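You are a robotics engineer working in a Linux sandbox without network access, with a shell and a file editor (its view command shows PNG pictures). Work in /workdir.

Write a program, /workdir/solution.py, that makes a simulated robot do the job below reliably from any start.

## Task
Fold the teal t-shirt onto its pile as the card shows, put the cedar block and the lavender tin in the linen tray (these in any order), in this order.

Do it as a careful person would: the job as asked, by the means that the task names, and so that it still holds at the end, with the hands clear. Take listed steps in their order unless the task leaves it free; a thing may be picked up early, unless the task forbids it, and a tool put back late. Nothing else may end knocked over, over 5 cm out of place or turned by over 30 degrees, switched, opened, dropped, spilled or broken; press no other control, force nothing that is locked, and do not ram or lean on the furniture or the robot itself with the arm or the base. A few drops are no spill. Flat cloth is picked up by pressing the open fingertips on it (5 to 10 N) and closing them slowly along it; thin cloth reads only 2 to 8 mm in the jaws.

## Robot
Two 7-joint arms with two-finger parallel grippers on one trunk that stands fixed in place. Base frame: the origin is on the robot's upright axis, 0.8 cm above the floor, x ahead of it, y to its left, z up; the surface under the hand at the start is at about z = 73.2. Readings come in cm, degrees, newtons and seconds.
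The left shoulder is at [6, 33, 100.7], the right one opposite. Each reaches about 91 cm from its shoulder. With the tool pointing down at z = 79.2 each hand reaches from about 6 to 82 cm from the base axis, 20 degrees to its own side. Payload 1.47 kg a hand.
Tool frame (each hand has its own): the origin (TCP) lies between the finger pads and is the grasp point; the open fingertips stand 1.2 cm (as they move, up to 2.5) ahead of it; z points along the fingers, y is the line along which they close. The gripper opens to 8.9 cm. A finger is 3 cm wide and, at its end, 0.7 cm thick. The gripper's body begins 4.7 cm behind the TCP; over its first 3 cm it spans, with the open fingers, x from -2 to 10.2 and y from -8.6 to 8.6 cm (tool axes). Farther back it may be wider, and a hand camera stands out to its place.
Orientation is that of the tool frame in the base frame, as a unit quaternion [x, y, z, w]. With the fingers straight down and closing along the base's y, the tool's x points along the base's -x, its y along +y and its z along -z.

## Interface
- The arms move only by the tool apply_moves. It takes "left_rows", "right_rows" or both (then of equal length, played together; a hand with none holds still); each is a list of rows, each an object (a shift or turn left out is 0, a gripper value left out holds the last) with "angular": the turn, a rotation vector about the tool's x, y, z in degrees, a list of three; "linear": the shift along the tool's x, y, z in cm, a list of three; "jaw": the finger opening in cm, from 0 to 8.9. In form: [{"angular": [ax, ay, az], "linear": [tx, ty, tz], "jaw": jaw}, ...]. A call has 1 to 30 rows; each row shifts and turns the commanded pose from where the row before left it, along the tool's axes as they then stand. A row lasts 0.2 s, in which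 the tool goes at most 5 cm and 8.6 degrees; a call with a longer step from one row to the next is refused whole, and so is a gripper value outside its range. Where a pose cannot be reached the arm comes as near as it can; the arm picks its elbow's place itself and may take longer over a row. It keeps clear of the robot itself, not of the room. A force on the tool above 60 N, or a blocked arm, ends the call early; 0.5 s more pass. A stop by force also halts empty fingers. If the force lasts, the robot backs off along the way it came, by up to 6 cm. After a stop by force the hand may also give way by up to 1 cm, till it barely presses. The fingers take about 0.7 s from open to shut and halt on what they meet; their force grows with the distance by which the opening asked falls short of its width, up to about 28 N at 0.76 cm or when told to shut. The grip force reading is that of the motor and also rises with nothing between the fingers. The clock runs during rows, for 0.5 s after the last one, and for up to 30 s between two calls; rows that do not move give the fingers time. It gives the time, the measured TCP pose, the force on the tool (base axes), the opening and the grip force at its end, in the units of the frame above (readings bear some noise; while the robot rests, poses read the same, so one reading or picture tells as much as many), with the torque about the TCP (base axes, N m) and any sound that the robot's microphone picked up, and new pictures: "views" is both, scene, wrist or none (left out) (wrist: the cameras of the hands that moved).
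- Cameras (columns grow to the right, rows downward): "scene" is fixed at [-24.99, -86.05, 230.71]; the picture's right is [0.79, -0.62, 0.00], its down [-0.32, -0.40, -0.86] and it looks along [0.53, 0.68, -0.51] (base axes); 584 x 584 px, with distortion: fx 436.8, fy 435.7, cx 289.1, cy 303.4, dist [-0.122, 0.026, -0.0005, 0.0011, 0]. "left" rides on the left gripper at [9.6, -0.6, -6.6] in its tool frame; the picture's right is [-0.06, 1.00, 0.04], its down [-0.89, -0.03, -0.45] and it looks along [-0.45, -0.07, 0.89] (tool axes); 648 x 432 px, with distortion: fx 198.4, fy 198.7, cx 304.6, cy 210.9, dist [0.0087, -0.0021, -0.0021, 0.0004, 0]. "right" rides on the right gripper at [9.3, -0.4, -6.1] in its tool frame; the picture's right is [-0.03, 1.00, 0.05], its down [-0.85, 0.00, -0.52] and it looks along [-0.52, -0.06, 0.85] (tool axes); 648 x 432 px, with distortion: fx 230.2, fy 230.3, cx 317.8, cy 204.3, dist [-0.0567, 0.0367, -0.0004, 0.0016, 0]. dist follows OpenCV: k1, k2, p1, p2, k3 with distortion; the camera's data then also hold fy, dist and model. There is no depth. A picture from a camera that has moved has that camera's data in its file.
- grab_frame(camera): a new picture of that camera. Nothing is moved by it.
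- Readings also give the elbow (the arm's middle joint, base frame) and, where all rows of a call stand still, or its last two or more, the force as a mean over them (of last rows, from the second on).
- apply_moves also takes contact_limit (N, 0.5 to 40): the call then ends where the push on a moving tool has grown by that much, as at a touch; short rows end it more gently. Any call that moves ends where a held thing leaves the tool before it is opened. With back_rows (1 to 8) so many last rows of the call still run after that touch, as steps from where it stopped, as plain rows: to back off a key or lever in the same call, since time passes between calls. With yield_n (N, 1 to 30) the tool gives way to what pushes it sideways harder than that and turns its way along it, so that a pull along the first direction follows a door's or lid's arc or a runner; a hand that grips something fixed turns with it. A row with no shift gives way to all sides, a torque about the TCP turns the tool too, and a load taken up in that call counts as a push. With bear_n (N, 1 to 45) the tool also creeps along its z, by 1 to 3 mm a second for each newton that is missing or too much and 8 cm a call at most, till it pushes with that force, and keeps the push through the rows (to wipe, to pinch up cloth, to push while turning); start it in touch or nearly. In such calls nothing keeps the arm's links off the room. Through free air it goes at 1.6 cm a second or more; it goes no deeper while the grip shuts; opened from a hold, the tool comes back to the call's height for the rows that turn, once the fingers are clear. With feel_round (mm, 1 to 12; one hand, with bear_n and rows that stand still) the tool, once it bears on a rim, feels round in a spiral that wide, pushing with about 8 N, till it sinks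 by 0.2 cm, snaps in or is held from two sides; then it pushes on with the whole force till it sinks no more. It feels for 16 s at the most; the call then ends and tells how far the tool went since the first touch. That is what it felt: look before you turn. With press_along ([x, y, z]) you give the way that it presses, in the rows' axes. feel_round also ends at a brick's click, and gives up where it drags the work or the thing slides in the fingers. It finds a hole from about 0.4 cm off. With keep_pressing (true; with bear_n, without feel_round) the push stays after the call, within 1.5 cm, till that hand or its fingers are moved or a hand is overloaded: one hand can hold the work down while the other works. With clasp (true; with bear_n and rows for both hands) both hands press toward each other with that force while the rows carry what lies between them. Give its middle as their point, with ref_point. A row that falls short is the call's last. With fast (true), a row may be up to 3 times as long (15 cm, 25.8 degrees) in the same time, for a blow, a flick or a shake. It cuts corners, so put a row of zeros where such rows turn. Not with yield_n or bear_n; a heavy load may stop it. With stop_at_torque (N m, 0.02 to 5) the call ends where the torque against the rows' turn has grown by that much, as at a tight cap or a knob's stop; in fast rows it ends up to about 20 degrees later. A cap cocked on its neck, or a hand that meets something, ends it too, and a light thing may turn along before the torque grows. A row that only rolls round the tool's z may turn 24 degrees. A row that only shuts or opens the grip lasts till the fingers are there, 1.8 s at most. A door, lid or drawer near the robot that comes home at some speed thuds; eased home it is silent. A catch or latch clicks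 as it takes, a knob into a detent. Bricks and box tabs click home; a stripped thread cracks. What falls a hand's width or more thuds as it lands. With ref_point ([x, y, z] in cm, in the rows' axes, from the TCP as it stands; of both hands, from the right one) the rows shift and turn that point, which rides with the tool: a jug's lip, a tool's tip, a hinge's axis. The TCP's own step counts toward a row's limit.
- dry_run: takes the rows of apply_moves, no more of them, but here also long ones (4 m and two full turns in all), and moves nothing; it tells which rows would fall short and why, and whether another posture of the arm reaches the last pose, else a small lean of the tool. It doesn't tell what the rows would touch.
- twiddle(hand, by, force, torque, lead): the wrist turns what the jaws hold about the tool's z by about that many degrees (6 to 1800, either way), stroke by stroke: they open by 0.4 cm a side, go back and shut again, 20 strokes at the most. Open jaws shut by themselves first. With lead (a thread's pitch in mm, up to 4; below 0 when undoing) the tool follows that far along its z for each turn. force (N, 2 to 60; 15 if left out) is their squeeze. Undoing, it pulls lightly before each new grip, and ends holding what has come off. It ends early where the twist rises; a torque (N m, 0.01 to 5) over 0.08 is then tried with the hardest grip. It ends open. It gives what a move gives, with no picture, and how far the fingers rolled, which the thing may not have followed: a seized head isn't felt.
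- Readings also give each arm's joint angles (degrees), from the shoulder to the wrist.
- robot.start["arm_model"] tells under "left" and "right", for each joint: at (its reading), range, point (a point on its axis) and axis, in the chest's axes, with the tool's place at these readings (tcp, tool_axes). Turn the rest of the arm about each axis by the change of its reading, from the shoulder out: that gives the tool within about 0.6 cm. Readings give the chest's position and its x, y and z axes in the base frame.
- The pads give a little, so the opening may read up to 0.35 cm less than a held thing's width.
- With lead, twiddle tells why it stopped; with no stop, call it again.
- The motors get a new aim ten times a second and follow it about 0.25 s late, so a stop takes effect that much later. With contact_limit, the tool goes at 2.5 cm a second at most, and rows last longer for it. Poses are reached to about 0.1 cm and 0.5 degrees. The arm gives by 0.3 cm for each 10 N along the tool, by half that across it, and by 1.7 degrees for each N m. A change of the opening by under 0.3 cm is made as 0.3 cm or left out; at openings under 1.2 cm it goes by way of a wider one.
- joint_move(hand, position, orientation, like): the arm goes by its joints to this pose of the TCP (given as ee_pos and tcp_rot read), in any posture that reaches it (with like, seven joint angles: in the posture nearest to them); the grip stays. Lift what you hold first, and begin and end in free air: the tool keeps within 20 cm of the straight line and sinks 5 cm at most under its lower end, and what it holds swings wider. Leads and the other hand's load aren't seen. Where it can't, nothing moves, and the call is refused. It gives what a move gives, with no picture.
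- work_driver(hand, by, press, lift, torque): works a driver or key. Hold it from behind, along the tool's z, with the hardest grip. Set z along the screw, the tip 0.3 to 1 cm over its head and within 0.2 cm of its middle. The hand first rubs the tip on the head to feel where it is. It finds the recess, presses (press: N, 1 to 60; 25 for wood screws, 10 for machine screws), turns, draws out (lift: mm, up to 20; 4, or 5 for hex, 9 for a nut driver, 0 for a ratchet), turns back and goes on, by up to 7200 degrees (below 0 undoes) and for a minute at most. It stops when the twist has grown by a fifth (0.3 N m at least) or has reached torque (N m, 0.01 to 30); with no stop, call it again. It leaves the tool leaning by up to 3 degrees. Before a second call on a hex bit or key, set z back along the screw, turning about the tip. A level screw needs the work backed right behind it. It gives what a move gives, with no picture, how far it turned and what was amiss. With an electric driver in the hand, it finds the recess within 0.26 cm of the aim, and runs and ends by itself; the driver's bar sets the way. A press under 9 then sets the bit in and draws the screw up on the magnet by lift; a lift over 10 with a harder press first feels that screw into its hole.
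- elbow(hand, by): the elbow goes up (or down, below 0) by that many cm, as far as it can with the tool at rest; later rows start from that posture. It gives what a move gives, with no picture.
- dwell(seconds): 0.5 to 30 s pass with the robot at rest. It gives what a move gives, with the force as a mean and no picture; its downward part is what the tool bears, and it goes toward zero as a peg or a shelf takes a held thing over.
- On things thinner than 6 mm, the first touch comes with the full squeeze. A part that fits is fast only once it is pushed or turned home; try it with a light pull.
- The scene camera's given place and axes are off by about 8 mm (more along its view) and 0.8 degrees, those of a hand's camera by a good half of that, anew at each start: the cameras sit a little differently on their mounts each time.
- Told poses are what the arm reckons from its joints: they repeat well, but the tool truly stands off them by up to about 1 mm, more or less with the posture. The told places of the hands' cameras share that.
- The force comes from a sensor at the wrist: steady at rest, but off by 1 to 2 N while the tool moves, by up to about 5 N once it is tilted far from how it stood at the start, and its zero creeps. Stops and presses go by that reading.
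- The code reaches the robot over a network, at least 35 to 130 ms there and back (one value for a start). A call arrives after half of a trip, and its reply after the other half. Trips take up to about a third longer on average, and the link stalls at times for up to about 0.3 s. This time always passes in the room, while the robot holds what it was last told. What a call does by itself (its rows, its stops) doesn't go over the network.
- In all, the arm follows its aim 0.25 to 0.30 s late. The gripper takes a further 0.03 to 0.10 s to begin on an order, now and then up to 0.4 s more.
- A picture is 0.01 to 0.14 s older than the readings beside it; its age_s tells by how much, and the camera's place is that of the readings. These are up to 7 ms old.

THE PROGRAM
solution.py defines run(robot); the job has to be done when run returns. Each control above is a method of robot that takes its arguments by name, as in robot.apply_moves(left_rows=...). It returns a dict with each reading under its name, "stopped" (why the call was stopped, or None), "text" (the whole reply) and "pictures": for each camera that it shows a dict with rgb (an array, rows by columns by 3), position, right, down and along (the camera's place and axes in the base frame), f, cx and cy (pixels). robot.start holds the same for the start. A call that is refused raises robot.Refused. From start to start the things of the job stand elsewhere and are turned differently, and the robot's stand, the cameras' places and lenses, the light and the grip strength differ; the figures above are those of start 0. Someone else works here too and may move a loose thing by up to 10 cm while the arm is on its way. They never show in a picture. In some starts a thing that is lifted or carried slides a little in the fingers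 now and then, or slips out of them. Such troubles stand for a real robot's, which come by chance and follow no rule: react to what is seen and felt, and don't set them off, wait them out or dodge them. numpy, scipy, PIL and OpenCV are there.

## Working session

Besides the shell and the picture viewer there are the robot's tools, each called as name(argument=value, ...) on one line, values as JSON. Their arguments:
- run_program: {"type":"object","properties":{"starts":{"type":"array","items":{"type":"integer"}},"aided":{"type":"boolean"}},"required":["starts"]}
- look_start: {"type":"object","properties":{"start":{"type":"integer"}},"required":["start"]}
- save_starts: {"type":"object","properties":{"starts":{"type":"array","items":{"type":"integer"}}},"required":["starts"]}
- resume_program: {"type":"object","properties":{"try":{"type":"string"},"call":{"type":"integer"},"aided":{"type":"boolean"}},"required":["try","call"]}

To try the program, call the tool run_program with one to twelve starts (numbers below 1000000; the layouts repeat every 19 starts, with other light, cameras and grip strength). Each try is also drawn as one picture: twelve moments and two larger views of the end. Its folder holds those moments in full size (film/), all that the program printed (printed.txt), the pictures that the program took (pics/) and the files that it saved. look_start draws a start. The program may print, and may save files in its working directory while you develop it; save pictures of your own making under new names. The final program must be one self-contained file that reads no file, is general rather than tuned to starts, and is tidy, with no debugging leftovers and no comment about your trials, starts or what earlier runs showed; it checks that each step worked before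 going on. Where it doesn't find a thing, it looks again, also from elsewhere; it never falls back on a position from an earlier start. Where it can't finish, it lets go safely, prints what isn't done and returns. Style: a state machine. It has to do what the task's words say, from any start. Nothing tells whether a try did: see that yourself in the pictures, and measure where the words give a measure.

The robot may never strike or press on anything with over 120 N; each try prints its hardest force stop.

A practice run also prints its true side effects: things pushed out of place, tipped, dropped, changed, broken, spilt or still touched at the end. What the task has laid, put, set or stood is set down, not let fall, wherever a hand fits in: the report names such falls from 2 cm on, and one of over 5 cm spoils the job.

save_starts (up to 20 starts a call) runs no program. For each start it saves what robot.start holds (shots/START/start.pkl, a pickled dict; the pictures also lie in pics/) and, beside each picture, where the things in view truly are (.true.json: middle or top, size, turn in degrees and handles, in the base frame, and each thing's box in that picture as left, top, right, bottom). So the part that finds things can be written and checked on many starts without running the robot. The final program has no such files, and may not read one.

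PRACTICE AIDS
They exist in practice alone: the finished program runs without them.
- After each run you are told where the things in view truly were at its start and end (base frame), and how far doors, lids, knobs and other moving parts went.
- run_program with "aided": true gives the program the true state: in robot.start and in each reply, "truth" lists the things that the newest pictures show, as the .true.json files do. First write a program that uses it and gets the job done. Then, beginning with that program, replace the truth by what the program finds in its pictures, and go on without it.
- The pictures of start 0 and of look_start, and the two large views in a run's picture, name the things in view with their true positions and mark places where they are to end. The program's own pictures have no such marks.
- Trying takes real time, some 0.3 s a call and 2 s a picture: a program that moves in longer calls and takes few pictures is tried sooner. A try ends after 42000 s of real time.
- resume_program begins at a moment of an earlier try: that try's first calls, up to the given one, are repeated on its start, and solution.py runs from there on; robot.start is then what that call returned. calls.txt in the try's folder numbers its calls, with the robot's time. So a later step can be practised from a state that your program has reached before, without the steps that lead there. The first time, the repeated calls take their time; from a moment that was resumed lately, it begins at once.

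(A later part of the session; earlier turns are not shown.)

```bash
cd /workdir; cat src/c_shirt.py
```

```text
# ---------------------------------------------------------------- the shirt

# The shirt's outline as (from the hem toward the collar, from its middle line).
HALF_OUTLINE = np.array([(0, 13.3), (20.5, 13.3), (19, 17), (26, 21.2), (27, 20.5), (32.1, 10.8), (34.1, 6),
                         (35.3, 4.6), (34.4, 1.8)])
NECK = np.array([31.0, 0])
OUTLINE = np.vstack([HALF_OUTLINE, HALF_OUTLINE[::-1] * [1, -1]])
PATTERN = Patch(Frame((0, 0), 0), (-12, 48), (-34, 34), 4)
PATTERN_MASK = cv2.fillPoly(np.zeros(PATTERN.shape, np.uint8), [PATTERN.pixels(OUTLINE).round().astype(int)], 1) > 0
PATTERN_DEPTH = PATTERN.depth(PATTERN_MASK) - 0.125
PATTERN_RIM = PATTERN.outline(PATTERN_MASK)[::4]
PATTERN_MIDDLE = PATTERN.places[PATTERN_MASK].mean(axis=0)
SHIRT_AREA = cv2.contourArea(OUTLINE.astype(np.float32))

Oblong = namedtuple("Oblong", "frame size filled")


class Cloth:
    """The teal cloth as seen from above: what some view shows as teal and none as bare table."""

    def __init__(self, views, patch, z):
        tops = [view.top(patch, z) for view in views]
        mask = np.any([is_teal(top) for top in tops], axis=0) & ~np.any([is_wood(top) for top in tops], axis=0)
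        blobs = patch.blobs(mask, 25)
        if not blobs:
            raise Hitch("the shirt is not in view")
        self.views, self.patch, self.z = views, patch, z
        self.mask = ndimage.binary_fill_holes(blobs[0])
        self.points = patch.places[self.mask]
        self.middle = self.points.mean(axis=0)
        self.area = len(self.points) / patch.scale ** 2
        self.rim = patch.outline(self.mask)
        self._depth = patch.depth(self.mask)

    def depth(self, places):
        return self.patch.sample(self._depth + 20, places) - 20

    def corner(self, near, out, radius=3.5):
        """Of the cloth near a place, the point that lies farthest in this direction."""
        distance = np.linalg.norm(self.points - near, axis=1)
        close = self.points[distance < max(radius, distance.min() + 2)]
        return close[close @ out > (close @ out).max() - 0.25].mean(axis=0)

    def way_out(self, place, radius=5):
        """The direction in which the cloth points at this place of its rim."""
        points = self.points[::7]
        return unit(place - points[np.linalg.norm(points - place, axis=1) < radius].mean(axis=0))

    def pointedness(self, places):
        """How good a tip the rim makes at each of these places: sharp, but with enough cloth to pinch."""
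        ring = 3 * np.array([heading(angle) for angle in range(0, 360, 10)])
        flesh = np.array([self.depth(place - 2.7 * self.way_out(place)) for place in places])
        return (self.depth(places[:, None] + ring) < 0).mean(axis=1) - 0.5 * (flesh < 0.6)

    def edge(self, inside, out):
        """Where the cloth ends on the way from a place inside it in this direction."""
        line = inside + np.arange(0, 45, 0.05)[:, None] * out
        return line[np.argmax(self.depth(line) < 0)]

    def oblong(self, yaw):
        """The rectangle that the cloth fills best, heading within 45 degrees of this yaw."""
        points = self.points[::5]
        frame = min((Frame(self.middle, trial) for trial in yaw + np.arange(-45, 45, 0.5)),
                    key=lambda trial: np.prod(np.mean(trial.local(points) ** 4, axis=0)))
        rim = frame.local(self.rim)
        size = np.ptp(rim, axis=0)
        return Oblong(Frame(frame.world(rim.min(axis=0) + size / 2), frame.yaw), size, self.area / np.prod(size))


def pattern_depth(points):
    return PATTERN.sample(PATTERN_DEPTH + 15, points) - 15


class Lie:
    """How the shirt lies: its frame (x, y, yaw) and the line (bearing, offset) beyond which it is folded over."""

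    def __init__(self, values):
        self.values = np.array(values, float)
        self.frame = Frame(values[:2], values[2])
        self.normal, self.offset = heading(values[3]), values[4]

    def beyond(self, points):
        return (np.asarray(points) - PATTERN_MIDDLE) @ self.normal - self.offset

    def opposite(self, points):
        return points - 2 * self.beyond(points)[..., None] * self.normal

    def place(self, points):
        """Where these points of the pattern lie on the table."""
        return self.frame.world(points - 2 * np.maximum(self.beyond(points), 0)[..., None] * self.normal)

    def depth(self, places):
        points = self.frame.local(places)
        return np.minimum(-self.beyond(points), np.maximum(pattern_depth(points), pattern_depth(self.opposite(points))))

    def by_larger_part(self):
        """The same lie, told so that the smaller part is the one that is folded over."""
        if self.offset >= 0:
            return self
        hem, collar = self.frame.world(self.opposite(np.array([(0.0, 0), (1, 0)])))
        return Lie((*hem, bearing(collar - hem), 180 - self.values[3], -self.offset))

    def is_bare(self, point):
        """Whether the fold leaves this point of the pattern clear of the other part."""
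        return abs(self.beyond(point)) > 1.5 and pattern_depth(self.opposite(point)) < -1.5

    def gaps(self, cloth):
        """How far the cloth's rim is from this outline, and how far the pattern sticks out of the cloth."""
        return np.concatenate([self.depth(cloth.rim[::5]), np.minimum(cloth.depth(self.place(PATTERN_RIM)), 0)])


def fit_lie(cloth, folded):
    """The flat, or the once folded, lie that fits the cloth best, and the mean gap between their outlines."""
    folds = [(angle, offset) for angle in range(0, 360, 15) for offset in (1, 4, 8, 12)] if folded else [(0, 99)]
    yaws = np.arange(0, 360, 12)
    rims = np.array([Frame(cloth.middle, yaw).local(cloth.rim[::12]) for yaw in yaws])
    grid = PATTERN.places[::6, ::6]
    guesses = []
    for fold in folds:
        lie = Lie((0, 0, 0, *fold))
        covered = grid[lie.depth(grid) > 0]
        middle = covered.mean(axis=0)
        misfits = np.abs(lie.depth(rims + middle)).mean(axis=1) + abs(len(covered) * 2.25 - cloth.area) / 200
        guesses += [(misfits[i], (*(cloth.middle - Frame((0, 0), yaws[i]).world(middle)), yaws[i], *fold))
                    for i in np.argsort(misfits)[:2]]

    def gaps(values):
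        return Lie(values).gaps(cloth)

    def slopes(values):
        return np.column_stack([(gaps(values + step) - gaps(values - step)) / 0.4 for step in 0.2 * np.eye(5)])

    best = min((least_squares(gaps, values, slopes, loss="cauchy", f_scale=0.8, x_scale=[1, 1, 3, 3, 1], max_nfev=12)
                for _, values in sorted(guesses)[:8]), key=lambda fit: fit.cost)
    return Lie(best.x).by_larger_part(), float(np.abs(best.fun).mean())


def shows_front(cloth, lie):
    """Whether the deep seam of the front's neckline shows, on the side that is away from the fold."""
    angles = np.radians(np.linspace(32, 70, 18)) * (1 if lie.normal[1] < 0 else -1)
    spokes = np.column_stack([-np.cos(angles), np.sin(angles)])
    centres = np.stack(np.meshgrid(np.arange(33.6, 35.3, 0.1), np.arange(-1.2, 1.3, 0.15)), -1).reshape(-1, 1, 2)
    patch = Patch.around(lie.place(NECK), 10, 10)
    for view in cloth.views:
        shade = cv2.GaussianBlur(np.log(view.top(patch, cloth.z).mean(axis=2) + 10), (0, 0), 1.0)
        inner, seam, outer = (patch.sample(shade, lie.place(centres + radius * spokes)) for radius in (4.85, 5.4, 5.95))
        if np.percentile(np.minimum(inner, outer) - seam, 25, axis=1).max() > 0.04:
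            return True
    return False
```

```bash
cd /workdir; cat src/d_job.py
```

```text
# ---------------------------------------------------------------- the job

Grip = namedtuple("Grip", "place axes out")   # out: the way to the cloth's edge, where the moving finger starts
HEM_CORNER = np.array([0.0, 13.3]), unit([-1, 1])     # a point of the outline and the way out there
CUFF = np.array([26.3, 21.0]), unit([0.2, 1])
CUFF_HOLD = np.array([25.7, 19.2])
HEM_HOLD = np.array([1.3, 11.5])
CUFF_LOOP, HEM_LOOP = 1.8, 2.5      # what cloth takes up when it is laid against the way that it leaves the fingers
SKEW = 20                   # how far the closing line may be off the way to the edge
POSTURES = (35, 20), (52, 20), (60, 35)
HANG_AHEAD = 37.0           # how far from the table's edge the hanging shirt is let down
NEAR_FOLD = 3.0             # and how far from it the first crease lies
HALF_WIDTH = 7.6
SLACK = 0.5                 # what a crease's round takes from the width
FOLDED_LENGTH = 18.0
FINDERS = {"lavender tin": find_tin, "cedar block": find_block}
PILE_HEIGHT = 4.4
TRAY_FLOOR = 0.4
STOW_TILT = 32              # keeps the hand clear of both the pile and the card
CARRY_HEIGHT = 4.2          # of the fingertips, so that what they hold just clears the tray's rim
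BITE = 2.7
HEM_BITE = 1.8
HEM_INSET = 2.2
CREASE_BITE = 3.3
HELD_LENGTH = 3.2
LAY_REST = 1.8
HEM_OVER = 2.3
PAT_JAW = 6.4
PAT_FORCE = 5
PATS = (-6, 1.8), (-6, -1.8)
LAY_DRAG = 0
FAR_SHORT, FAR_REST, FAR_SWEEP = 2.0, 1.5, 2.0
CUFF_TRAVEL, HEM_TRAVEL, FLIP_TRAVEL = 23.6, 7.2, 3.6
THINGS = False
EDGE_LEAN = 0
LAY_ROLL = 45
FORCE = None  #D
ARC = 0.85
PULL = 12
END_LEAN = 0
HEM_TILT = 15
HEM_WIDEN = 0.2
TURN_JAWS = 5.0, 8.0
HEM_AHEAD = 3.8
LEFT_ASKEW, HEM_ASIDE = 17, 5
TURN_SKEW, TURN_TILT = 30, 20


def grip_axes(hand, tip, closing, least=0, skew=0):
    """Axes within reach at which the fingers close along this bearing, give or take the skew, or as nearly as can be."""
    easy = outward(hand, tip) - 10 * SIDE[hand]
    off = wrap(closing + 90 - easy, 180)
    off -= np.clip(off, -skew, skew)
    for share in np.linspace(1, 0, 11):
        axes = reaching(hand, tip, easy + off * share, least)
        if stretch(hand, tip, axes) < FULL_STRETCH - 1.5:
            break
    return axes


def finger_toward(axes, way):
    """The level direction of the finger that lies this way; zero if neither does."""
    share = axes[:2, 1] @ unit(way)
    return axes[:2, 1] * np.sign(share) * (abs(share) > 0.4)


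def mirrored(point, line):
    along = unit(line[1] - line[0])
    return 2 * (line[0] + along * ((point - line[0]) @ along)) - point


def first(choices, complaint):
    for choice in choices:
        if choice is not None:
            return choice
    raise Hitch(complaint)


class Job:
    def __init__(self, robot):
        self.robot, self.arms = robot, Arms(robot)
        self.errors = dict.fromkeys(HANDS, np.zeros(6))
        self.casts = dict.fromkeys(HANDS, np.ones(3))
        self.z = ROUGH_TABLE_Z
        self.work = Frame((48, 0), 0)       # on the table's near edge, in the middle of the free room
        self.table = self.pile = self.tray = None
        self.cloth = self.lie = self.face_down = self.oblong = None
        self.laid = None
        self.folds = self.spreads = 0
        self.things, self.stowed = {}, {}
        self.wanted = self.carrier = None

    # ------------------------------------------------------------ looking

    def spot(self, ahead, left, height):
        """A place over the free part of the table, measured from the middle of its near edge."""
        return at(self.work.world([ahead, left]), self.z + height)

    def view(self, hand):
        return View(self.robot.grab_frame(camera=hand)["pictures"][hand], self.errors[hand], self.casts[hand])

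    def look(self, goals, hands=None):
        self.arms.move(Leg(goals), Leg({}))
        return [self.view(hand) for hand in hands or goals]

    def parked(self, hand):
        return camera_at([52, self.work.origin[1] / 2 + 40 * SIDE[hand], self.z + 36])

    def unwind(self, hand):
        """Brings an arm back to its roomy posture if its joints have wound up."""
        if np.abs(self.arms.joints(hand)[[0, 2, 4]]).max() > 70:
            self.arms.swing(hand, self.parked(hand))

    def lift_hands(self):
        low = {hand: self.arms.tip(hand) for hand in HANDS if self.arms.tip(hand)[2] < self.z + 14}
        if low:
            self.arms.move(Leg({hand: Goal(at(tip[:2] + [0, 4 * SIDE[hand]], self.z + 15)) for hand, tip in low.items()}))
        for hand in HANDS:
            self.unwind(hand)

    def look_down(self, place, height):
        """A view from above this place, by the nearer hand."""
        hand = "left" if place[1] > 0 else "right"
        self.lift_hands()
        view, = self.look({hand: camera_at(at(place, self.z + height), self.work.yaw),
                           OTHER[hand]: self.parked(OTHER[hand])}, [hand])
        keep('down', ([view], self.work, self.z, self.arms.reply.get('truth')))  #D
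        return view

    def seek(self, name, finder, near, farther=()):
        """Looks from above this place, then from round about it and from farther places, till the finder succeeds."""
        places = [near + shift for shift in np.array([(0, 0), (-7, 5), (5, -7)])] + list(farther)
        return first((finder(self.look_down(place, 32)) for place in places), f"the {name} was not found")

    def seek_thing(self, name):
        def finder(view):
            places = self.table.places
            return FINDERS[name](view, self.table, self.z, (self.work.local(places)[..., 0] > 0.5) & ~self.in_tray(places, -2.5))

        near = self.things[name].frame.origin - [8, 0] if name in self.things else self.work.world([5, 25])
        self.things[name] = self.seek(name, finder, near, self.work.world([(12, 48), (28, 25), (12, 0), (28, -10)]))

    def in_tray(self, places, margin=0.0):
        ahead, left = np.moveaxis(self.tray.frame.local(places), -1, 0)
        return (ahead < margin) & (np.abs(left) < self.tray.width / 2 + margin)

    def look_at_pile(self):
        def finder(view):
            pile = find_pile(view, Patch.around(self.pile.frame.origin, 22, 8), self.pile.top, self.work.yaw)
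            tray = pile and find_tray(view, self.z, pile)
            return tray and (pile, tray)

        pile, self.tray = self.seek("pile in its tray", finder, self.pile.frame.origin + 3 * self.work.ahead)
        yaw = pile.frame.yaw + np.clip(wrap(self.tray.frame.yaw - pile.frame.yaw, 180), -3, 3)
        self.pile = pile._replace(frame=Frame(pile.frame.origin, yaw))

    def look_at_cloth(self):
        self.lift_hands()
        views = self.look({hand: camera_at(self.spot(11, 14 * SIDE[hand], 43), self.work.yaw, 38) for hand in HANDS})
        keep('cloth', (views, self.work, self.z + .35 * self.folds, self.arms.reply.get('truth')))  #D
        return Cloth(views, self.table, self.z + 0.3 + 0.35 * self.folds)

    def touch(self, hand, place, z):
        """The height of the surface at this place, which is at about z."""
        axes = reaching(hand, at(place, z), outward(hand, place) / 2)
        self.arms.move(Leg({hand: Goal(at(place, z + 12), axes, 2.0)}), Leg({hand: Goal(at(place, z + 2.5))}))
        if not self.arms.move(Leg({hand: Goal(at(place, z - 3))}, step=0.25), contact_limit=3):
            raise Hitch("no surface was felt")
        self.arms.move(Leg({hand: Goal()}, rows=5), bear_n=2, press_along=(axes.T @ -UP).tolist())
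        height = self.arms.tip(hand)[2]
        self.arms.move(Leg({hand: Goal(at(place, z + 12))}))
        return height

    # ------------------------------------------------------------ handling cloth

    def approach(self, grips, opening=4.0):
        """The legs that bring the open fingers down on the cloth."""
        starts = {hand: at(grip.place + finger_toward(grip.axes, grip.out) * (opening - 0.4) / 2,
                           self.z + 0.7 + abs(grip.axes[2, 1]) * (opening / 2 + 0.7)) for hand, grip in grips.items()}
        return [Leg({hand: Goal(starts[hand] + 6 * UP, grips[hand].axes, opening) for hand in grips}),
                Leg({hand: Goal(starts[hand]) for hand in grips}, rows=3)]

    def pinch(self, grips, opening=4.0):
        """Presses the open fingertips on the cloth and shuts them; tells whether each hand then holds cloth."""
        self.arms.move(*self.approach(grips, opening))
        down = unit(sum(grip.axes.T @ -UP for grip in grips.values()))
        shut = {hand: Goal(at(grip.place, self.arms.tip(hand)[2] - abs(grip.axes[2, 1]) * (opening - 1) / 2) + 0.01,
                           None, 0.0) for hand, grip in grips.items()}
        self.arms.move(Leg({}, rows=3), Leg(shut, rows=5, ramp=True), bear_n=6, press_along=down.tolist())
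        return self.holding(grips)

    def take(self, grips, opening):
        if not self.pinch(grips, opening):
            raise Hitch("a pinch took no cloth")

    def holding(self, hands):
        return all(0.06 < self.arms.gap(hand) < 2.5 for hand in hands)

    def carry(self, hands, *legs, **options):
        self.arms.move(*legs, **options)
        if not self.holding(hands):
            raise Hitch("the cloth is not in the fingers")

    def let_go(self, ways, sweep=2.0):
        """Opens the fingers toward the cloth's edge, strokes the pinched bit out that way and lifts."""
        opened, swept, lifted = {}, {}, {}
        for hand, way in ways.items():
            tip = self.arms.tip(hand) + at(1.3 * finger_toward(self.arms.axes(hand), way), 0)
            opened[hand] = Goal(tip + 0.05 * UP, None, 3.0)
            swept[hand] = Goal(tip + at(sweep * way, 0.3))
            lifted[hand] = Goal(tip + at(1.25 * sweep * way, 6))
        self.arms.move(Leg(opened, rows=3, ramp=True), Leg(swept, rows=2), Leg(lifted))

    def carried(self, hand, tip, least=30):
        return Goal(tip, reaching(hand, tip, outward(hand, tip) - 10 * SIDE[hand], least, 80))

    def both(self, ahead, left, height, span, yaw=0.0):
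        """Goals for the two hands that hold the cloth between them, across a heading."""
        goals = {}
        for hand in HANDS:
            way = SIDE[hand] * heading(yaw + 90)
            tip = self.spot(*(np.array([ahead, left]) + way * span / 2), height)
            goals[hand] = self.carried(hand, tip, 30 - 25 * way[0])
        return goals

    def tip_grip(self, hand, cloth, tip, bite=BITE, least=0):
        out = cloth.way_out(tip)
        place = tip - bite * out
        return Grip(place, grip_axes(hand, at(place, self.z), bearing(out), least), out)

    def arc(self, grips, ends, rest):
        """The legs that carry pinched cloth over to the end grips, at this height over the table."""
        count = max(8, int(max(length(ends[hand].place - grips[hand].place) for hand in grips) / 2.5))
        legs = []
        for angle in np.linspace(0, np.pi, count + 1)[1:]:
            share, goals = (1 - np.cos(angle)) / 2, {}
            for hand, grip in grips.items():
                way = ends[hand].place - grip.place
                height = 0.5 + (rest - 0.5) * share + ARC * length(way) / 2 * np.sin(angle)
                goals[hand] = Goal(at(grip.place + way * share, self.z + height),
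                                   blend(grip.axes, ends[hand].axes, share), 0.0)
            legs.append(Leg(goals))
        return legs
```

```bash
cd /workdir; cat src/e_fold.py
```

```text
    # ------------------------------------------------------------ states: getting to know the table

    def survey(self):
        """Calibrates the hands' cameras and finds the table's near edge and its height."""
        for hand in HANDS:
            self.arms.swing(hand, camera_at([54, 25 * SIDE[hand], self.z + 42]))
        shots = []
        for x, y, height, yaw, tilt in (58, 25, 34, -65, 35), (62, 30, 34, 45, 5), (45, 22, 36, 0, 62), (54, 22, 48, 0, 34):
            goals = {hand: camera_at([x, y * SIDE[hand], self.z + height], yaw * SIDE[hand], tilt) for hand in HANDS}
            self.arms.move(Leg(goals), Leg({}, rows=2), views="wrist")
            shots += [(hand, self.arms.reply["pictures"][hand]) for hand in HANDS]
        self.errors = mount_errors(shots)
        self.casts = {hand: colour_cast(picture) for hand, picture in shots[-2:]}
        views = [View(picture, self.errors[hand], self.casts[hand]) for hand, picture in shots[-2:]]
        keep('survey', (shots, views, self.robot.start.get('truth', []) + self.arms.reply.get('truth', [])))  #D
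        edge = find_table_edge(views, self.z)
        patch = Patch(edge, (0, 42), (-40, 50), 4)
        bare = patch.depth(np.all([is_wood(view.top(patch, self.z)) for view in views], axis=0))
        room = np.minimum(bare, 6) - 0.05 * np.linalg.norm(edge.local(patch.places) - [12, 0], axis=-1)
        place = patch.places[np.unravel_index(np.argmax(room), patch.shape)]
        hand = "left" if place[1] > 0 else "right"
        self.arms.move(Leg({OTHER[hand]: self.parked(OTHER[hand])}))
        self.z = self.touch(hand, place, self.z)
        self.work = find_table_edge(views, self.z)
        self.table = Patch(self.work, (-5, 48), (-70, 70), 5)
        return self.find_room

    def find_room(self):
        """Finds the pile in its tray and the small things, and takes the room between them to work in."""
        self.pile = self.seek("pile", lambda view: find_pile(view, self.table, self.z + PILE_HEIGHT, self.work.yaw),
                              self.work.world([14, -36]), self.work.world([(14, -55), (14, -15)]))
        self.look_at_pile()
        for name in FINDERS:
            self.seek_thing(name)
        right = self.work.local(self.tray.frame.world([-15, self.tray.width / 2 + 1]))[1]
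        left = min(self.work.local(thing.frame.origin)[1] for thing in self.things.values()) - 3
        least = right + np.clip((left - right) / 2 + 1, 21, 24)
        middle = np.clip(self.work.local([55, 0])[1], least, np.clip(left - 21, least, right + 31))
        self.work = Frame(self.work.world([0, middle]), self.work.yaw)
        print('z', round(self.z, 2), 'work', self.work.origin, self.work.yaw, 'room', round(right - middle, 1), round(left - middle, 1), 'pile', self.pile.frame.origin, self.pile.frame.yaw, self.pile.size, *[t.frame.origin for t in self.things.values()])  #D
        return self.inspect

    # ------------------------------------------------------------ states: the shirt

    def inspect(self):
        """Sees how the shirt lies and whether the last step worked, and chooses the next one."""
        self.cloth = self.look_at_cloth()
        self.lie = self.face_down = None
        if self.folds:
            frame, (long, wide), filled = self.oblong = self.cloth.oblong(self.oblong.frame.yaw)
            askew = abs(wrap(frame.yaw - self.work.yaw))
            print('oblong', self.oblong.size, round(filled, 2), self.work.local(frame.origin), round(askew))  #D
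            if self.folds == 3 and 16 < long < 22 and 13 < wide < 19 and filled > 0.8:
                return self.stack
            if long > 32.5 and 13 < wide < 18 and filled > 0.82:
                self.folds = 2
                hem = self.work.local(frame.world([-long / 2, 0]))[0]
                return self.fold_hem if askew < 29 and 2 < hem < 7 else self.turn_strip
            self.folds = 0
        if self.cloth.area < 0.45 * SHIRT_AREA or self.spreads > 5:
            return self.untangle
        lie, misfit = fit_lie(self.cloth, folded=False)
        if misfit > 0.9:
            lie, misfit = fit_lie(self.cloth, folded=True)
            if misfit > 0.8:
                print('misfit', round(misfit, 2))  #D
                self.lie = self.laid if 0 < self.spreads < 4 else None
                return self.spread if self.lie else self.untangle
        self.lie = lie
        side = np.sign(lie.normal[1])
        crease = -lie.beyond(np.array([(0, 0), NECK]))
        across = abs(wrap(lie.frame.yaw - self.work.yaw - 90 * side)) < 15 and 3 < crease.min() and crease.max() < 12
        if across or lie.is_bare(NECK):
            self.face_down = shows_front(self.cloth, lie) == (lie.beyond(NECK) > 0)
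        print('misfit', round(misfit, 2), 'yaw', round(wrap(lie.frame.yaw - self.work.yaw)), 'crease', crease, 'down', self.face_down)  #D
        if across and (self.face_down or FORCE) and misfit < 0.4 and np.abs(crease - HALF_WIDTH).max() < 1.8:  #D
            return self.fold_far_side  #D
        if across and self.face_down and misfit < 0.4 and np.abs(crease - HALF_WIDTH).max() < 1.8:
            return self.fold_far_side
        return self.spread

    def is_barred(self, places):
        """Whether the tray, a small thing or the table's edge is too near these places to pinch there."""
        near = [np.linalg.norm(places - thing.frame.origin, axis=-1) < 5 for thing in self.things.values()]
        return self.in_tray(places, 4) | (self.work.local(places)[..., 0] < 1) | np.any(near, axis=0)

    def is_free(self, point):
        """Whether this point of the outline is on the cloth's rim, with no other layer on or under it."""
        bare = self.lie.is_bare(point) or abs(self.lie.beyond(point)) < 4
        return bare and -6 < self.cloth.depth(self.lie.place(point)) < 2.5

    def untangle(self):
        """Hangs the shirt from its lowest tip by turns, till two far tips are in the hands, and lays it out."""
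        cloth, self.spreads = self.cloth, 0
        holder = "left" if self.work.local(cloth.middle)[1] > 0 else "right"
        rim = cloth.rim[::4]
        merit = cloth.pointedness(rim) - 0.03 * np.maximum(np.linalg.norm(rim - shoulder(holder)[:2], axis=1) - 70, 0)
        for point in [mark[0] * [1, side] for mark in (CUFF, HEM_CORNER) for side in (1, -1)]:
            if self.lie and self.is_free(point):
                merit += np.linalg.norm(rim - self.lie.place(point), axis=1) < 3
        grip = self.tip_grip(holder, cloth, rim[np.argmax(merit - 5 * self.is_barred(rim))], least=20)
        self.arms.move(Leg({OTHER[holder]: self.parked(OTHER[holder]),
                            holder: Goal(at(grip.place, self.z + 14), grip.axes, 5.0)}))
        self.take({holder: grip}, 5.0)
        self.carry([holder], Leg({holder: self.carried(holder, self.arms.tip(holder) + 9 * UP)}),
                   Leg({holder: self.carried(holder, self.spot(20, self.work.local(grip.place)[1], 38))}))
        for round_ in range(4):
            free, side = OTHER[holder], SIDE[holder]
            self.carry([holder],
                       Leg({holder: self.carried(holder, self.spot(17, -13 * side, 46)), free: self.parked(free)}),
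                       Leg({}, rows=2),
                       Leg({holder: self.carried(holder, self.spot(19, 18 * side, 16))}),
                       Leg({holder: self.carried(holder, self.spot(21, 30 * side, 14))}, step=3.5))
            self.unwind(free)
            views = self.look({free: camera_at(self.spot(11, -6 * side, 34), 15 * side, 36)})
            keep('trail', (views, self.work, self.z, self.arms.reply.get('truth')))  #D
            cloth = Cloth(views, self.table, self.z + 0.5)
            rim = cloth.rim[side * self.work.local(cloth.rim)[:, 1] < 24][::2]
            tip = rim[np.argmax(np.linalg.norm(rim - self.spot(21, 45 * side, 0)[:2], axis=1) + 12 * cloth.pointedness(rim))]
            print('trail', self.work.local(tip), round(length(tip - self.arms.tip(holder)[:2]), 1))  #D
            if not self.pinch({free: self.tip_grip(free, cloth, tip)}):
                self.let_go({free: np.zeros(2)})
                continue
            self.carry(HANDS, Leg({free: Goal(self.arms.tip(free) + 4 * UP)}), Leg(self.both(14, 0, 32, 26)))
            if round_ > 0:
                self.carry(HANDS, Leg(self.both(14, 0, 32, 44)), contact_limit=3)
                span = length(self.arms.tip("left") - self.arms.tip("right"))
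                print('span', round(span, 1))  #D
                if span > 36 or round_ == 3:
                    span -= 3
                    self.carry(HANDS, Leg(self.both(2, 1, 32, span)), Leg(self.both(2, 1, 25, span), rows=2),
                               Leg(self.both(31, 1, 1.2, span), step=3.5))
                    self.let_go({hand: SIDE[hand] * self.work.left for hand in HANDS}, sweep=0)
                    return self.inspect
            self.arms.move(Leg({holder: Goal(self.arms.tip(holder) + 0.1 * UP, None, 5.0)}, rows=2))
            holder = free
        raise Hitch("no two far tips were found")

    def side_spots(self, side):
        """Where to pinch the cuff and the hem's corner on this side of the shirt, each with the way to the edge."""
        spots = []
        for (corner, normal), held in ((CUFF, CUFF_HOLD), (HEM_CORNER, HEM_HOLD)):
            rim, *near = self.lie.place(np.array([corner, corner + 0.1 * normal, corner + [0, 0.1],
                                                  corner + 0.1 * (held - corner)]) * [1, side])
            pointing, out, inward = (np.array(near) - rim) * 10
            spots.append((self.cloth.corner(rim, pointing) + inward, out))
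        return spots

    def side_holds(self):
        """The ways to hold a free side of the shirt, best first: the hand on the cuff, the spots, and if it turns over."""
        holds = []
        for side in 1, -1:
            if all(self.is_free(mark[0] * [1, side]) for mark in (CUFF, HEM_CORNER)):
                for cuff_hand in HANDS:
                    spots = dict(zip((cuff_hand, OTHER[cuff_hand]), self.side_spots(side)))
                    places = np.array([spots[hand][0] for hand in HANDS])
                    askew = abs(wrap(bearing(places[0] - places[1]) - 90 - self.work.yaw))
                    flips = side != SIDE[cuff_hand]
                    slack = abs(length(CUFF_HOLD - HEM_HOLD) - length(places[0] - places[1]))
                    cost = askew + 100 * (self.face_down == flips) + 40 * (SIDE[cuff_hand] * self.work.origin[1] > 0) + 15 * slack
                    if askew < 98: print('  hold', side, cuff_hand, 'slack', round(slack, 1), 'barred', self.is_barred(places).any())  #D
                    cost -= 1000 * ((side, cuff_hand) == FORCE)  #D
                    if askew < 98 and slack < 9 and not self.is_barred(places).any():
                        holds.append((cost, cuff_hand, spots, flips))
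        return [hold[1:] for hold in sorted(holds, key=lambda hold: hold[0])]

    def pair_axes(self, spots, tilt, skew):
        """Grips for both hands at these spots; where they are one behind the other, the nearer hand tilts away."""
        grips = {}
        for hand, (place, out) in spots.items():
            behind = unit(spots[OTHER[hand]][0] - place)[0] > 0.7
            grips[hand] = Grip(place, grip_axes(hand, at(place, self.z), bearing(out), tilt * behind, skew), out)
        return grips

    def laying(self, grips, cuff_hand, flips):
        """The legs that hang the shirt from one side, draw it flat toward the robot and fold that side in."""
        collar = SIDE[cuff_hand]
        across = grips["left"].place - grips["right"].place
        yaw = wrap(bearing(across) - 90 - self.work.yaw)
        short = max(length(CUFF_HOLD - HEM_HOLD) - length(across) - 1.5, 0)
        middle = self.work.local((grips["left"].place + grips["right"].place + self.cloth.middle) / 3)
        tracks, flat, folded = {}, {}, {}
        for hand, grip in grips.items():
            (along, wide), loop, travel = (CUFF_HOLD, CUFF_LOOP, CUFF_TRAVEL) if hand == cuff_hand else (HEM_HOLD + [short, 0], HEM_LOOP, HEM_TRAVEL)
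            wide -= flips * loop
            ahead, left = self.work.local(self.laid.frame.world([along, collar * wide]))
            start = wrap(bearing(grip.axes[:, 1]) + 90 - self.work.yaw)
            final = np.sign(start - yaw) * (90 - SKEW)
            drop, lift = wide + CUFF[0][1], 3.0 * (hand != cuff_hand)

            def goal(local, height, share=1.0):
                axes = aim(self.work.yaw + start + (final - start) * share, 20 * (final * SIDE[hand] < 0))
                return within_reach(hand, Goal(self.spot(*local, height), blend(grip.axes, axes, share), 0.0), EASY_STRETCH)

            def turning(centre, height, share):
                return goal(centre + SIDE[hand] * (12 - short / 2) * heading(90 + yaw * (1 - share)), height, share)

            tracks[hand] = [Goal(at(grip.place, self.z + 4), None, 0.0), turning(middle, drop - 16, 0.2),
                            turning(np.array([22, -4 * collar]), drop + lift, 0.7),
                            goal((HANG_AHEAD, left), drop + lift + 3), goal((HANG_AHEAD, left), drop + lift + 2)]
            for touching, place, slope in ((6, HANG_AHEAD, 84), (16, HANG_AHEAD - 13, 68), (26, NEAR_FOLD + 6, 45)):
                run, rise = (drop - touching) * heading(slope)
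                tracks[hand].append(goal((place - run, left), rise))
            tracks[hand].append(goal((ahead, left), 0.8))
            flat[hand] = Grip(self.work.world([ahead, left]), tracks[hand][-1].axes, None)
            folded[hand] = flat[hand]._replace(place=self.work.world([ahead + travel - flips * FLIP_TRAVEL, left]))
        legs = [Leg(dict(zip(tracks, goals)), rows=2, step=4) for goals in zip(*tracks.values())]
        return legs + [Leg({})] + self.arc(flat, folded, 1.0)

    def spread(self):
        """Lifts the shirt by one side, spreads it across the table and folds that side in."""
        def choices():
            for cuff_hand, spots, flips in self.side_holds():
                collar = SIDE[cuff_hand]
                hem = self.work.world([NEAR_FOLD + HALF_WIDTH, -collar * 17.5])
                self.laid = Lie((*hem, self.work.yaw + 90 * collar, 90 * collar, HALF_WIDTH))
                for tilt, skew in POSTURES:
                    grips = self.pair_axes(spots, tilt, skew)
                    legs = self.laying(grips, cuff_hand, flips)
                    if self.arms.can_move(*self.approach(grips), *legs):
                        print('spread', cuff_hand, 'flips', flips, 'askew', round(wrap(bearing(grips['left'].place - grips['right'].place) - 90 - self.work.yaw)), tilt, skew)  #D
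                        yield grips, legs

        grips, legs = next(choices(), (None, None))
        if not grips:
            return self.untangle
        self.spreads += 1
        self.take(grips, 3.5)
        self.carry(HANDS, *legs[:5])
        self.carry(HANDS, *legs[5:])
        self.let_go(dict.fromkeys(HANDS, self.work.ahead))
        return self.inspect

    def fold_far_side(self):
        """Folds the far side with its sleeve in, as far from the near crease as the pile is wide."""
        shirt = self.lie.frame
        side = int(np.sign(shirt.left @ self.work.ahead))
        out = side * shirt.left
        middle = shirt.world([(4, 0), (28, 0)])
        near = np.array([self.cloth.edge(place, -out) for place in middle])
        places = dict(zip(HANDS[::-side], (place for place, _ in self.side_spots(side))))
        crease = 0.7 * (near + HALF_WIDTH * out) + 0.3 * middle + (HALF_WIDTH + SLACK) * out
        grips = self.pair_axes({hand: (place, out) for hand, place in places.items()}, 0, SKEW)
        ends = self.pair_axes({hand: (mirrored(place, crease) + FAR_SHORT * out, -out) for hand, place in places.items()}, 0, SKEW)
        self.take(grips, 3.5)
        self.folds, self.oblong = 2, Oblong(shirt, None, None)
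        self.carry(HANDS, *self.arc(grips, ends, FAR_REST))
        self.let_go(dict.fromkeys(HANDS, -out), FAR_SWEEP)
        return self.inspect

    def turn_strip(self):
        """Presses one hand on the collar and one on the hem, and slides the shirt round till its hem is nearest."""
        frame, (long, _), _ = self.oblong
        collar = 1 if wrap(frame.yaw - self.work.yaw) > 0 else -1
        angle = wrap(self.work.yaw / 2 + LEFT_ASKEW * collar - frame.yaw)
        hem = frame.world([-long / 2, 0])
        shift = self.work.world([HEM_AHEAD, np.clip(self.work.local([50, -HEM_ASIDE * collar])[1], -9, 9)]) - hem
        roles = dict(zip(HANDS[::collar], zip((long - 2.8, 4.5), TURN_JAWS)))

        def leg(share, height):
            strip = Frame(hem + share * shift, frame.yaw + share * angle)
            return Leg({hand: Goal(at(strip.world([along, 0]), self.z + height),
                                   aim(strip.yaw + 0.15 * angle * (1 - share) - TURN_SKEW * SIDE[hand], TURN_TILT), jaw)
                        for hand, (along, jaw) in roles.items()}, step=2.5 if height < 1 else 4.8)

        self.arms.move(leg(0, 7), leg(0, 0.7))
        self.oblong = Oblong(Frame(hem, frame.yaw + 0.8 * angle), None, None)
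        self.arms.move(Leg({}, rows=3), *[leg(share, 0.7) for share in np.linspace(0, 1, 23)[1:]],
                       bear_n=3, press_along=(aim(0, TURN_TILT).T @ -UP).tolist())
        self.arms.move(leg(1, 6))
        return self.inspect

    def fold_hem(self):
        """Draws the shirt nearer by the corners of its hem and lays the hem on the collar."""
        cloth, (frame, (long, _), _) = self.cloth, self.oblong
        strip = Frame(frame.world([-long / 2, 0]), frame.yaw)
        grips, drawn, ends = {}, {}, {}
        sides = np.array([[strip.local(cloth.edge(strip.world([along, 0]), side * strip.left))[1] for side in (1, -1)]
                          for along in (3, long - 5)])
        for (hand, side), edge in zip(SIDE.items(), sides[0]):
            wide = edge - HEM_INSET * side
            place = cloth.edge(strip.world([5, wide]), -strip.ahead) + HEM_BITE * strip.ahead
            axes = aim(0.6 * wrap(strip.yaw) + 85 * side, -HEM_TILT)
            along = long + HEM_OVER - strip.local(place)[0] - PULL
            grips[hand] = Grip(place, axes, -strip.ahead)
            drawn[hand] = Grip(place - PULL * strip.ahead, axes, -strip.ahead)
            ends[hand] = Grip(strip.world([along, wide + HEM_WIDEN * side + (sides[1] - sides[0]).mean()]),
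                              leaning(axes, strip.yaw + 180, END_LEAN), strip.ahead)
        self.take(grips, HEM_BITE + 1.7)
        self.folds = 3
        self.carry(HANDS, Leg({hand: Goal(at(grip.place - strip.ahead, self.z + 1.2)) for hand, grip in grips.items()}),
                   Leg({hand: Goal(at(grip.place, self.z + 1.2)) for hand, grip in drawn.items()}, step=2.5), Leg({}),
                   *self.arc(drawn, ends, 2.0))
        self.let_go(dict.fromkeys(HANDS, strip.ahead))
        return self.inspect

    def stack(self):
        """Takes the folded shirt by its crease, turns it face up and lays it on the pile."""
        self.look_at_pile()
        packet, pile, hand = self.oblong.frame, self.pile.frame, "right"
        out = -packet.ahead
        place = self.cloth.edge(packet.origin, out) - CREASE_BITE * out
        hang = FOLDED_LENGTH - HELD_LENGTH
        collar, crease = FOLDED_LENGTH / 2, FOLDED_LENGTH / 2 - hang
        swing = pile.yaw - bearing(out)

        def choices():
            for roll in (LAY_ROLL, LAY_ROLL - 15, LAY_ROLL - 30):
                for yaw in sorted((wrap(pile.yaw + 90), wrap(pile.yaw - 90)), key=lambda yaw: abs(yaw) + abs(wrap(yaw - swing))):
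                    def over(ahead, height, lean, jaw=None):
                        axes = leaning(aim(yaw, 0), pile.yaw, lean)
                        return Leg({hand: Goal(at(pile.world([ahead, 0]), self.pile.top + height), axes, jaw)},
                                   rows=3 if jaw else 1, step=2.5, ramp=True)

                    upright = aim(yaw - swing, 0)
                    grip = Grip(place, leaning(upright, packet.yaw, EDGE_LEAN), out)
                    legs = [Leg({hand: Goal(at(place - out, self.z + 6), upright, 0.0)}, step=2.5),
                            Leg({hand: Goal(at(place - 6 * out, self.z + hang + 2))}, step=2.5),
                            Leg({hand: Goal(at((2 * place + pile.origin) / 3, self.pile.top + hang + 4),
                                            aim((yaw + wrap(yaw - swing)) / 2, 0))}),
                            over(collar + LAY_DRAG, hang + 4, 0), over(collar + LAY_DRAG, hang, 10),
                            over(crease + 5 + LAY_DRAG, hang - 4, 25),
                            over(crease + 1 + LAY_DRAG / 2, 4, roll), over(crease, LAY_REST, roll)]
                    away = [over(crease - 1, LAY_REST + 0.8, roll, 3.5), over(crease - 5.5, 2.8, roll), over(crease - 5, 10, 15)]
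                    if self.arms.can_move(*self.approach({hand: grip}), *legs, *away):
                        print('stack', roll, round(yaw))  #D
                        yield grip, legs, away

        self.arms.move(Leg({hand: Goal(at(place, self.z + 16), aim(0, 0))}))
        grip, legs, away = first(choices(), "the arm finds no way onto the pile")
        self.take({hand: grip}, (CREASE_BITE + 1.8) / np.cos(np.radians(EDGE_LEAN)))
        self.carry([hand], *legs)
        self.arms.move(*away)
        return self.smooth

    def smooth(self):
        """Pats the crease of the shirt on the pile flat."""
        self.report()  #D
        pile, hand = self.pile.frame, "right"

        def over(ahead, left, height, step=4.8):
            return Leg({hand: Goal(at(pile.world([ahead, left]), self.pile.top + height), aim(pile.yaw, 0), PAT_JAW)}, step=step)

        for ahead, left in PATS:
            self.arms.move(over(ahead, left, 6), over(ahead, left, 2.5))
            self.arms.move(over(ahead, left, 0.2, 0.4), contact_limit=PAT_FORCE)
            self.arms.move(over(ahead, left, 6))
        return self.check_stack

    def check_stack(self):
        """Sees whether the shirt lies square on the pile."""
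        self.report()  #D
        return self.take_stock if THINGS else None
```

```bash
cd /workdir; cat src/f_things.py; cat src/z_dev.py; cat dev/build.sh
```

```text
    # ------------------------------------------------------------ states: the block and the tin

    def take_stock(self):
        """Looks into the tray and chooses the nearest thing that is not in it yet."""
        def finder(view):
            tray = find_tray(view, self.z, self.pile)
            return tray and (view, tray)

        view, self.tray = self.seek("tray", finder, self.tray.frame.world([-15, 0]))
        patch = Patch(self.tray.frame, (-14, 2), (-15, 15), 8)
        seen = {name: find(view, patch, self.z + TRAY_FLOOR, self.in_tray(patch.places)) for name, find in FINDERS.items()}
        self.stowed = {name: thing for name, thing in seen.items() if thing}
        print('stowed', {n: (self.tray.frame.local(t.frame.origin), t.size) for n, t in self.stowed.items()})  #D
        missing = [name for name in FINDERS if name not in self.stowed]
        if not missing:
            return None
        self.wanted = min(missing, key=lambda name: self.things[name].frame.origin[1])
        self.seek_thing(self.wanted)
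        return self.pick

    def pick_axes(self, hand, thing):
        """Axes at which this hand closes on the thing's narrow way; the right hand tilts as it has to in the tray."""
        easy = outward(hand, thing.frame.origin)
        yaw = easy + wrap(thing.frame.yaw - easy, 180) * (thing.size[0] > thing.size[1])
        return aim(yaw, STOW_TILT) if hand == "right" else reaching(hand, at(thing.frame.origin, self.z), yaw)

    def pick(self):
        """Takes the wanted thing: with the right hand if that reaches it well, else with the left."""
        thing = self.things[self.wanted]
        place, axes = at(thing.frame.origin, self.z), self.pick_axes("right", thing)
        handy = abs(wrap(bearing(axes[:, 2]) - outward("right", place))) < 45 and stretch("right", place, axes) < EASY_STRETCH
        hand = "right" if handy or place[1] < -15 else "left"
        self.lift_hands()
        self.arms.move(Leg({OTHER[hand]: self.parked(OTHER[hand])}))
        for _ in range(4):
            place, axes = thing.frame.origin, self.pick_axes(hand, thing)
            view, = self.look({hand: Goal(at(place - 14 * axes[:2, 2], self.z + 7), axes, WIDE)})
            keep('near', ([view], self.work, self.z, self.arms.reply.get('truth')))  #D
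            thing = FINDERS[self.wanted](view, Patch.around(place, 15, 8), self.z, True)
            if not thing:
                raise Hitch(f"the {self.wanted} is no longer where it was")
            self.things[self.wanted] = thing
            print('near', hand, thing.frame.origin, round(thing.frame.yaw), thing.size, *[(t['centre'], t['yaw']) for t in self.robot.dry_run(left_rows=[{}]).get('truth', []) if t['name'] == self.wanted])  #D
            if length(thing.frame.origin - place) < 1.5 and abs(self.pick_axes(hand, thing)[:, 1] @ axes[:, 1]) > 0.97:
                break
        axes = self.pick_axes(hand, thing)
        tip = at(thing.frame.origin - 2 * axes[:2, 2], self.z + 0.3)
        self.arms.move(Leg({hand: Goal(tip + 3.5 * UP, axes, min(thing.size[1] + 2.8, WIDE))}))
        if self.arms.move(Leg({hand: Goal(tip)}, step=0.5), contact_limit=4) and self.arms.tip(hand)[2] > self.z + 0.8:
            raise Hitch(f"the fingers came down on the {self.wanted}")
        self.arms.move(Leg({hand: Goal(tip + 0.05 * UP, None, 0.0)}, rows=6, ramp=True))
        self.carrier = hand
        self.bring(Leg({hand: Goal(at(tip, self.z + CARRY_HEIGHT))}, step=1.5))
        return self.stow if hand == "right" else self.pass_on

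    def bring(self, *legs):
        self.arms.move(*legs)
        if self.arms.gap(self.carrier) < 1.4:
            raise Hitch(f"the {self.wanted} is not in the fingers")

    def set_down(self, floor):
        """Lowers what is carried till it stands, lets go of it and lifts the hand."""
        hand, tip = self.carrier, self.arms.tip(self.carrier)
        if not self.arms.move(Leg({hand: Goal(at(tip, floor + 1.2))}, step=0.5),
                              Leg({hand: Goal(at(tip, floor - 1))}, step=0.2), contact_limit=3):
            raise Hitch(f"the {self.wanted} found no ground")
        tip = self.arms.tip(hand)
        print('set down at', round(tip[2] - floor, 2))  #D
        self.carrier = None
        self.arms.move(Leg({hand: Goal(tip + 0.05 * UP, None, min(self.arms.gap(hand) + 1.8, WIDE))}, rows=4, ramp=True),
                       Leg({}), Leg({hand: Goal(tip + 3 * UP)}, rows=2), Leg({hand: Goal(at(tip, self.z + 15))}))

    def pass_on(self):
        """Sets the thing down in the middle, turned so that the right hand can take it."""
        place = self.work.world([14, np.clip(self.work.local([60, 4])[1], -10, 14)])
        axes = self.arms.axes("left")
        swing = wrap(outward("right", place) - 20 - bearing(axes[:, 0]))
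        self.bring(Leg({"left": Goal(at(place, self.z + CARRY_HEIGHT), turn("z", swing) @ axes)}, step=3))
        self.set_down(self.z)
        self.things[self.wanted] = self.things[self.wanted]._replace(frame=Frame(place, bearing(axes[:, 0]) + swing))
        return self.pick

    def stow(self):
        """Carries the thing over the tray's side wall into the free room behind the pile and sets it down."""
        tray, half = self.tray.frame, self.tray.width / 2
        taken = [tray.local(thing.frame.origin)[1] for thing in self.stowed.values()]
        left = 4.6 if taken and taken[0] < 0 else -4.6
        ahead = -self.things[self.wanted].size[0] / 2 - 2.2
        axes = aim(tray.yaw, STOW_TILT)
        self.bring(*[Leg({"right": Goal(at(tray.world([ahead, side]), self.z + CARRY_HEIGHT), axes)}, step=3)
                     for side in (half + 9, left)])
        self.set_down(self.z + TRAY_FLOOR)
        return self.take_stock

    # ------------------------------------------------------------ after a hitch

    def recover(self):
        """Sets down what the hands hold, cloth in the middle of the free room, and lifts them."""
        if self.carrier and self.arms.gap(self.carrier) > 1.4:
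            self.set_down(self.z)
        self.carrier = None
        holders = [hand for hand in HANDS if self.arms.jaw[hand] == 0 and self.holding([hand])
                   and self.arms.tip(hand)[2] > self.z + 5][:1]
        others = {hand: self.arms.tip(hand) for hand in HANDS if hand not in holders}
        self.arms.move(Leg({hand: Goal(tip + 0.4 * UP, None, max(self.arms.jaw[hand], 4.0))
                            for hand, tip in others.items()}, rows=3),
                       Leg({hand: Goal(at(tip, max(tip[2], self.z + 15))) for hand, tip in others.items()}))
        for hand in holders:
            self.arms.swing(OTHER[hand], self.parked(OTHER[hand]))
            self.arms.swing(hand, self.carried(hand, self.spot(20, 0, 42)))
            self.arms.move(Leg({hand: self.carried(hand, self.spot(20, -14 * SIDE[hand], 40))}),
                           Leg({hand: self.carried(hand, self.spot(20, 15 * SIDE[hand], 1.5))}))
            self.let_go({hand: np.zeros(2)})




R_, L_ = (-1, 'right'), (1, 'left')
RUN = int(os.path.basename(os.getcwd())[:3]) if START >= 0 else 0
F1, F2, F3 = dict(), dict(FAR_SHORT=.7, FAR_SWEEP=.6), dict(FAR_SHORT=1, FAR_REST=2.3)
VAR = {11: dict(FORCE=R_, **F1), 30: dict(FORCE=R_, **F2, CREASE_BITE=4, HELD_LENGTH=3.9), 49: dict(FORCE=R_, **F3, LAY_DRAG=4),
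       68: dict(FORCE=R_, **F1, CREASE_BITE=4, HELD_LENGTH=3.9, LAY_DRAG=4), 87: dict(FORCE=L_, **F1), 106: dict(FORCE=L_, **F2, EDGE_LEAN=20),
       125: dict(FORCE=L_, **F3, EDGE_LEAN=20, CREASE_BITE=4, HELD_LENGTH=3.9), 144: dict(FORCE=L_, **F2, LAY_DRAG=4, PATS=((-6, 1.8), (-6, -1.8), (-2, 1.8), (-2, -1.8), (2, 1.8), (2, -1.8))),
       163: dict(**F1, LAY_DRAG=2), 182: dict(**F2, LAY_DRAG=2), 201: dict(**F3, LAY_DRAG=2), 220: dict(FORCE=L_, **F1, LAY_DRAG=4, LAY_ROLL=58)}.get(START, {})
RESUME = '/workdir/runs/017_start30/k110_job.pkl'
LIMIT = 215
class Dev(Job):
    def truth(self):
        for t in self.robot.dry_run(left_rows=[{}]).get('truth', []):
            if 'teal' in t['name']:
                print('  TRUE top', round(t['top_z'] - self.z, 1))
                self.true = t
    def look_at_cloth(self):
        cloth = Job.look_at_cloth(self); self.truth()
        return cloth
    def report(self):
        view = self.look_down(self.pile.frame.origin, 34)
        keep('final', ([view], self.work, self.pile.top + 1.2, None))
        cloth = Cloth([view], Patch.around(self.pile.frame.origin, 25, 8), self.pile.top + 1.5)
        rim = self.pile.frame.local(cloth.rim); ob = cloth.oblong(self.pile.frame.yaw)
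        print('on pile', rim.min(axis=0), rim.max(axis=0), ob.size, round(ob.filled, 2), 'yaw', round(wrap(ob.frame.yaw - self.pile.frame.yaw))); self.true = None; self.truth()
        if self.true: print('  corners', self.pile.frame.local(np.array(self.true['corners'])).round(1).tolist(), 'neck', self.pile.frame.local(self.true['neck']))
        keep('pair', ([self.look({'right': camera_at(at(self.pile.frame.world([0, l]), self.z + 28), self.pile.frame.yaw)})[0] for l in (-5, 5)], self.pile, self.true))
        v = self.look({"right": camera_at(at(self.pile.frame.world([-2, 22]), self.z + 17), self.pile.frame.yaw - 80, 75), 'left': self.parked('left')}, ['right'])
        keep('side', v)

def run(robot):
    import traceback, __main__
    globals().update(VAR); print('VAR', VAR)
    j = Dev(robot); state = anchor = j.survey; n = 0
    try:
        if robot.start['time_s'] > 1:
            for k, v in list(globals().items()):
                if isinstance(v, type): setattr(__main__, k, v)
            vars(j).update(pickle.load(open(RESUME, 'rb'))); j.table = Patch(j.work, (-5, 48), (-70, 70), 5); state = j.inspect
        while state and n < 80 and j.arms.reply['time_s'] < LIMIT + 150 * (anchor == j.take_stock or state in (j.smooth, j.check_stack)):
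            print('STATE', state.__name__, 't', j.arms.reply['time_s']); n += 1
            if state in (j.find_room, j.inspect, j.take_stock): anchor = state
            if state != j.inspect and START >= 0 and j.tray: keep_ = KEPT[0]; KEPT[0] = 99 + n; keep('job', {k: v for k, v in vars(j).items() if k not in ('robot', 'arms', 'cloth', 'table')}); KEPT[0] = keep_
            try:
                state = state()
            except Hitch as e:
                print('HITCH', e); state = anchor
                try: j.recover()
                except Hitch as e: print('HITCH2', e)
    except Exception as e:
        print('CRASH', traceback.format_exc(-3))
    print(' ' * 2500)
cd /workdir/src; cat [a-z]_*.py > ../solution.py; python3 -m py_compile ../solution.py
```

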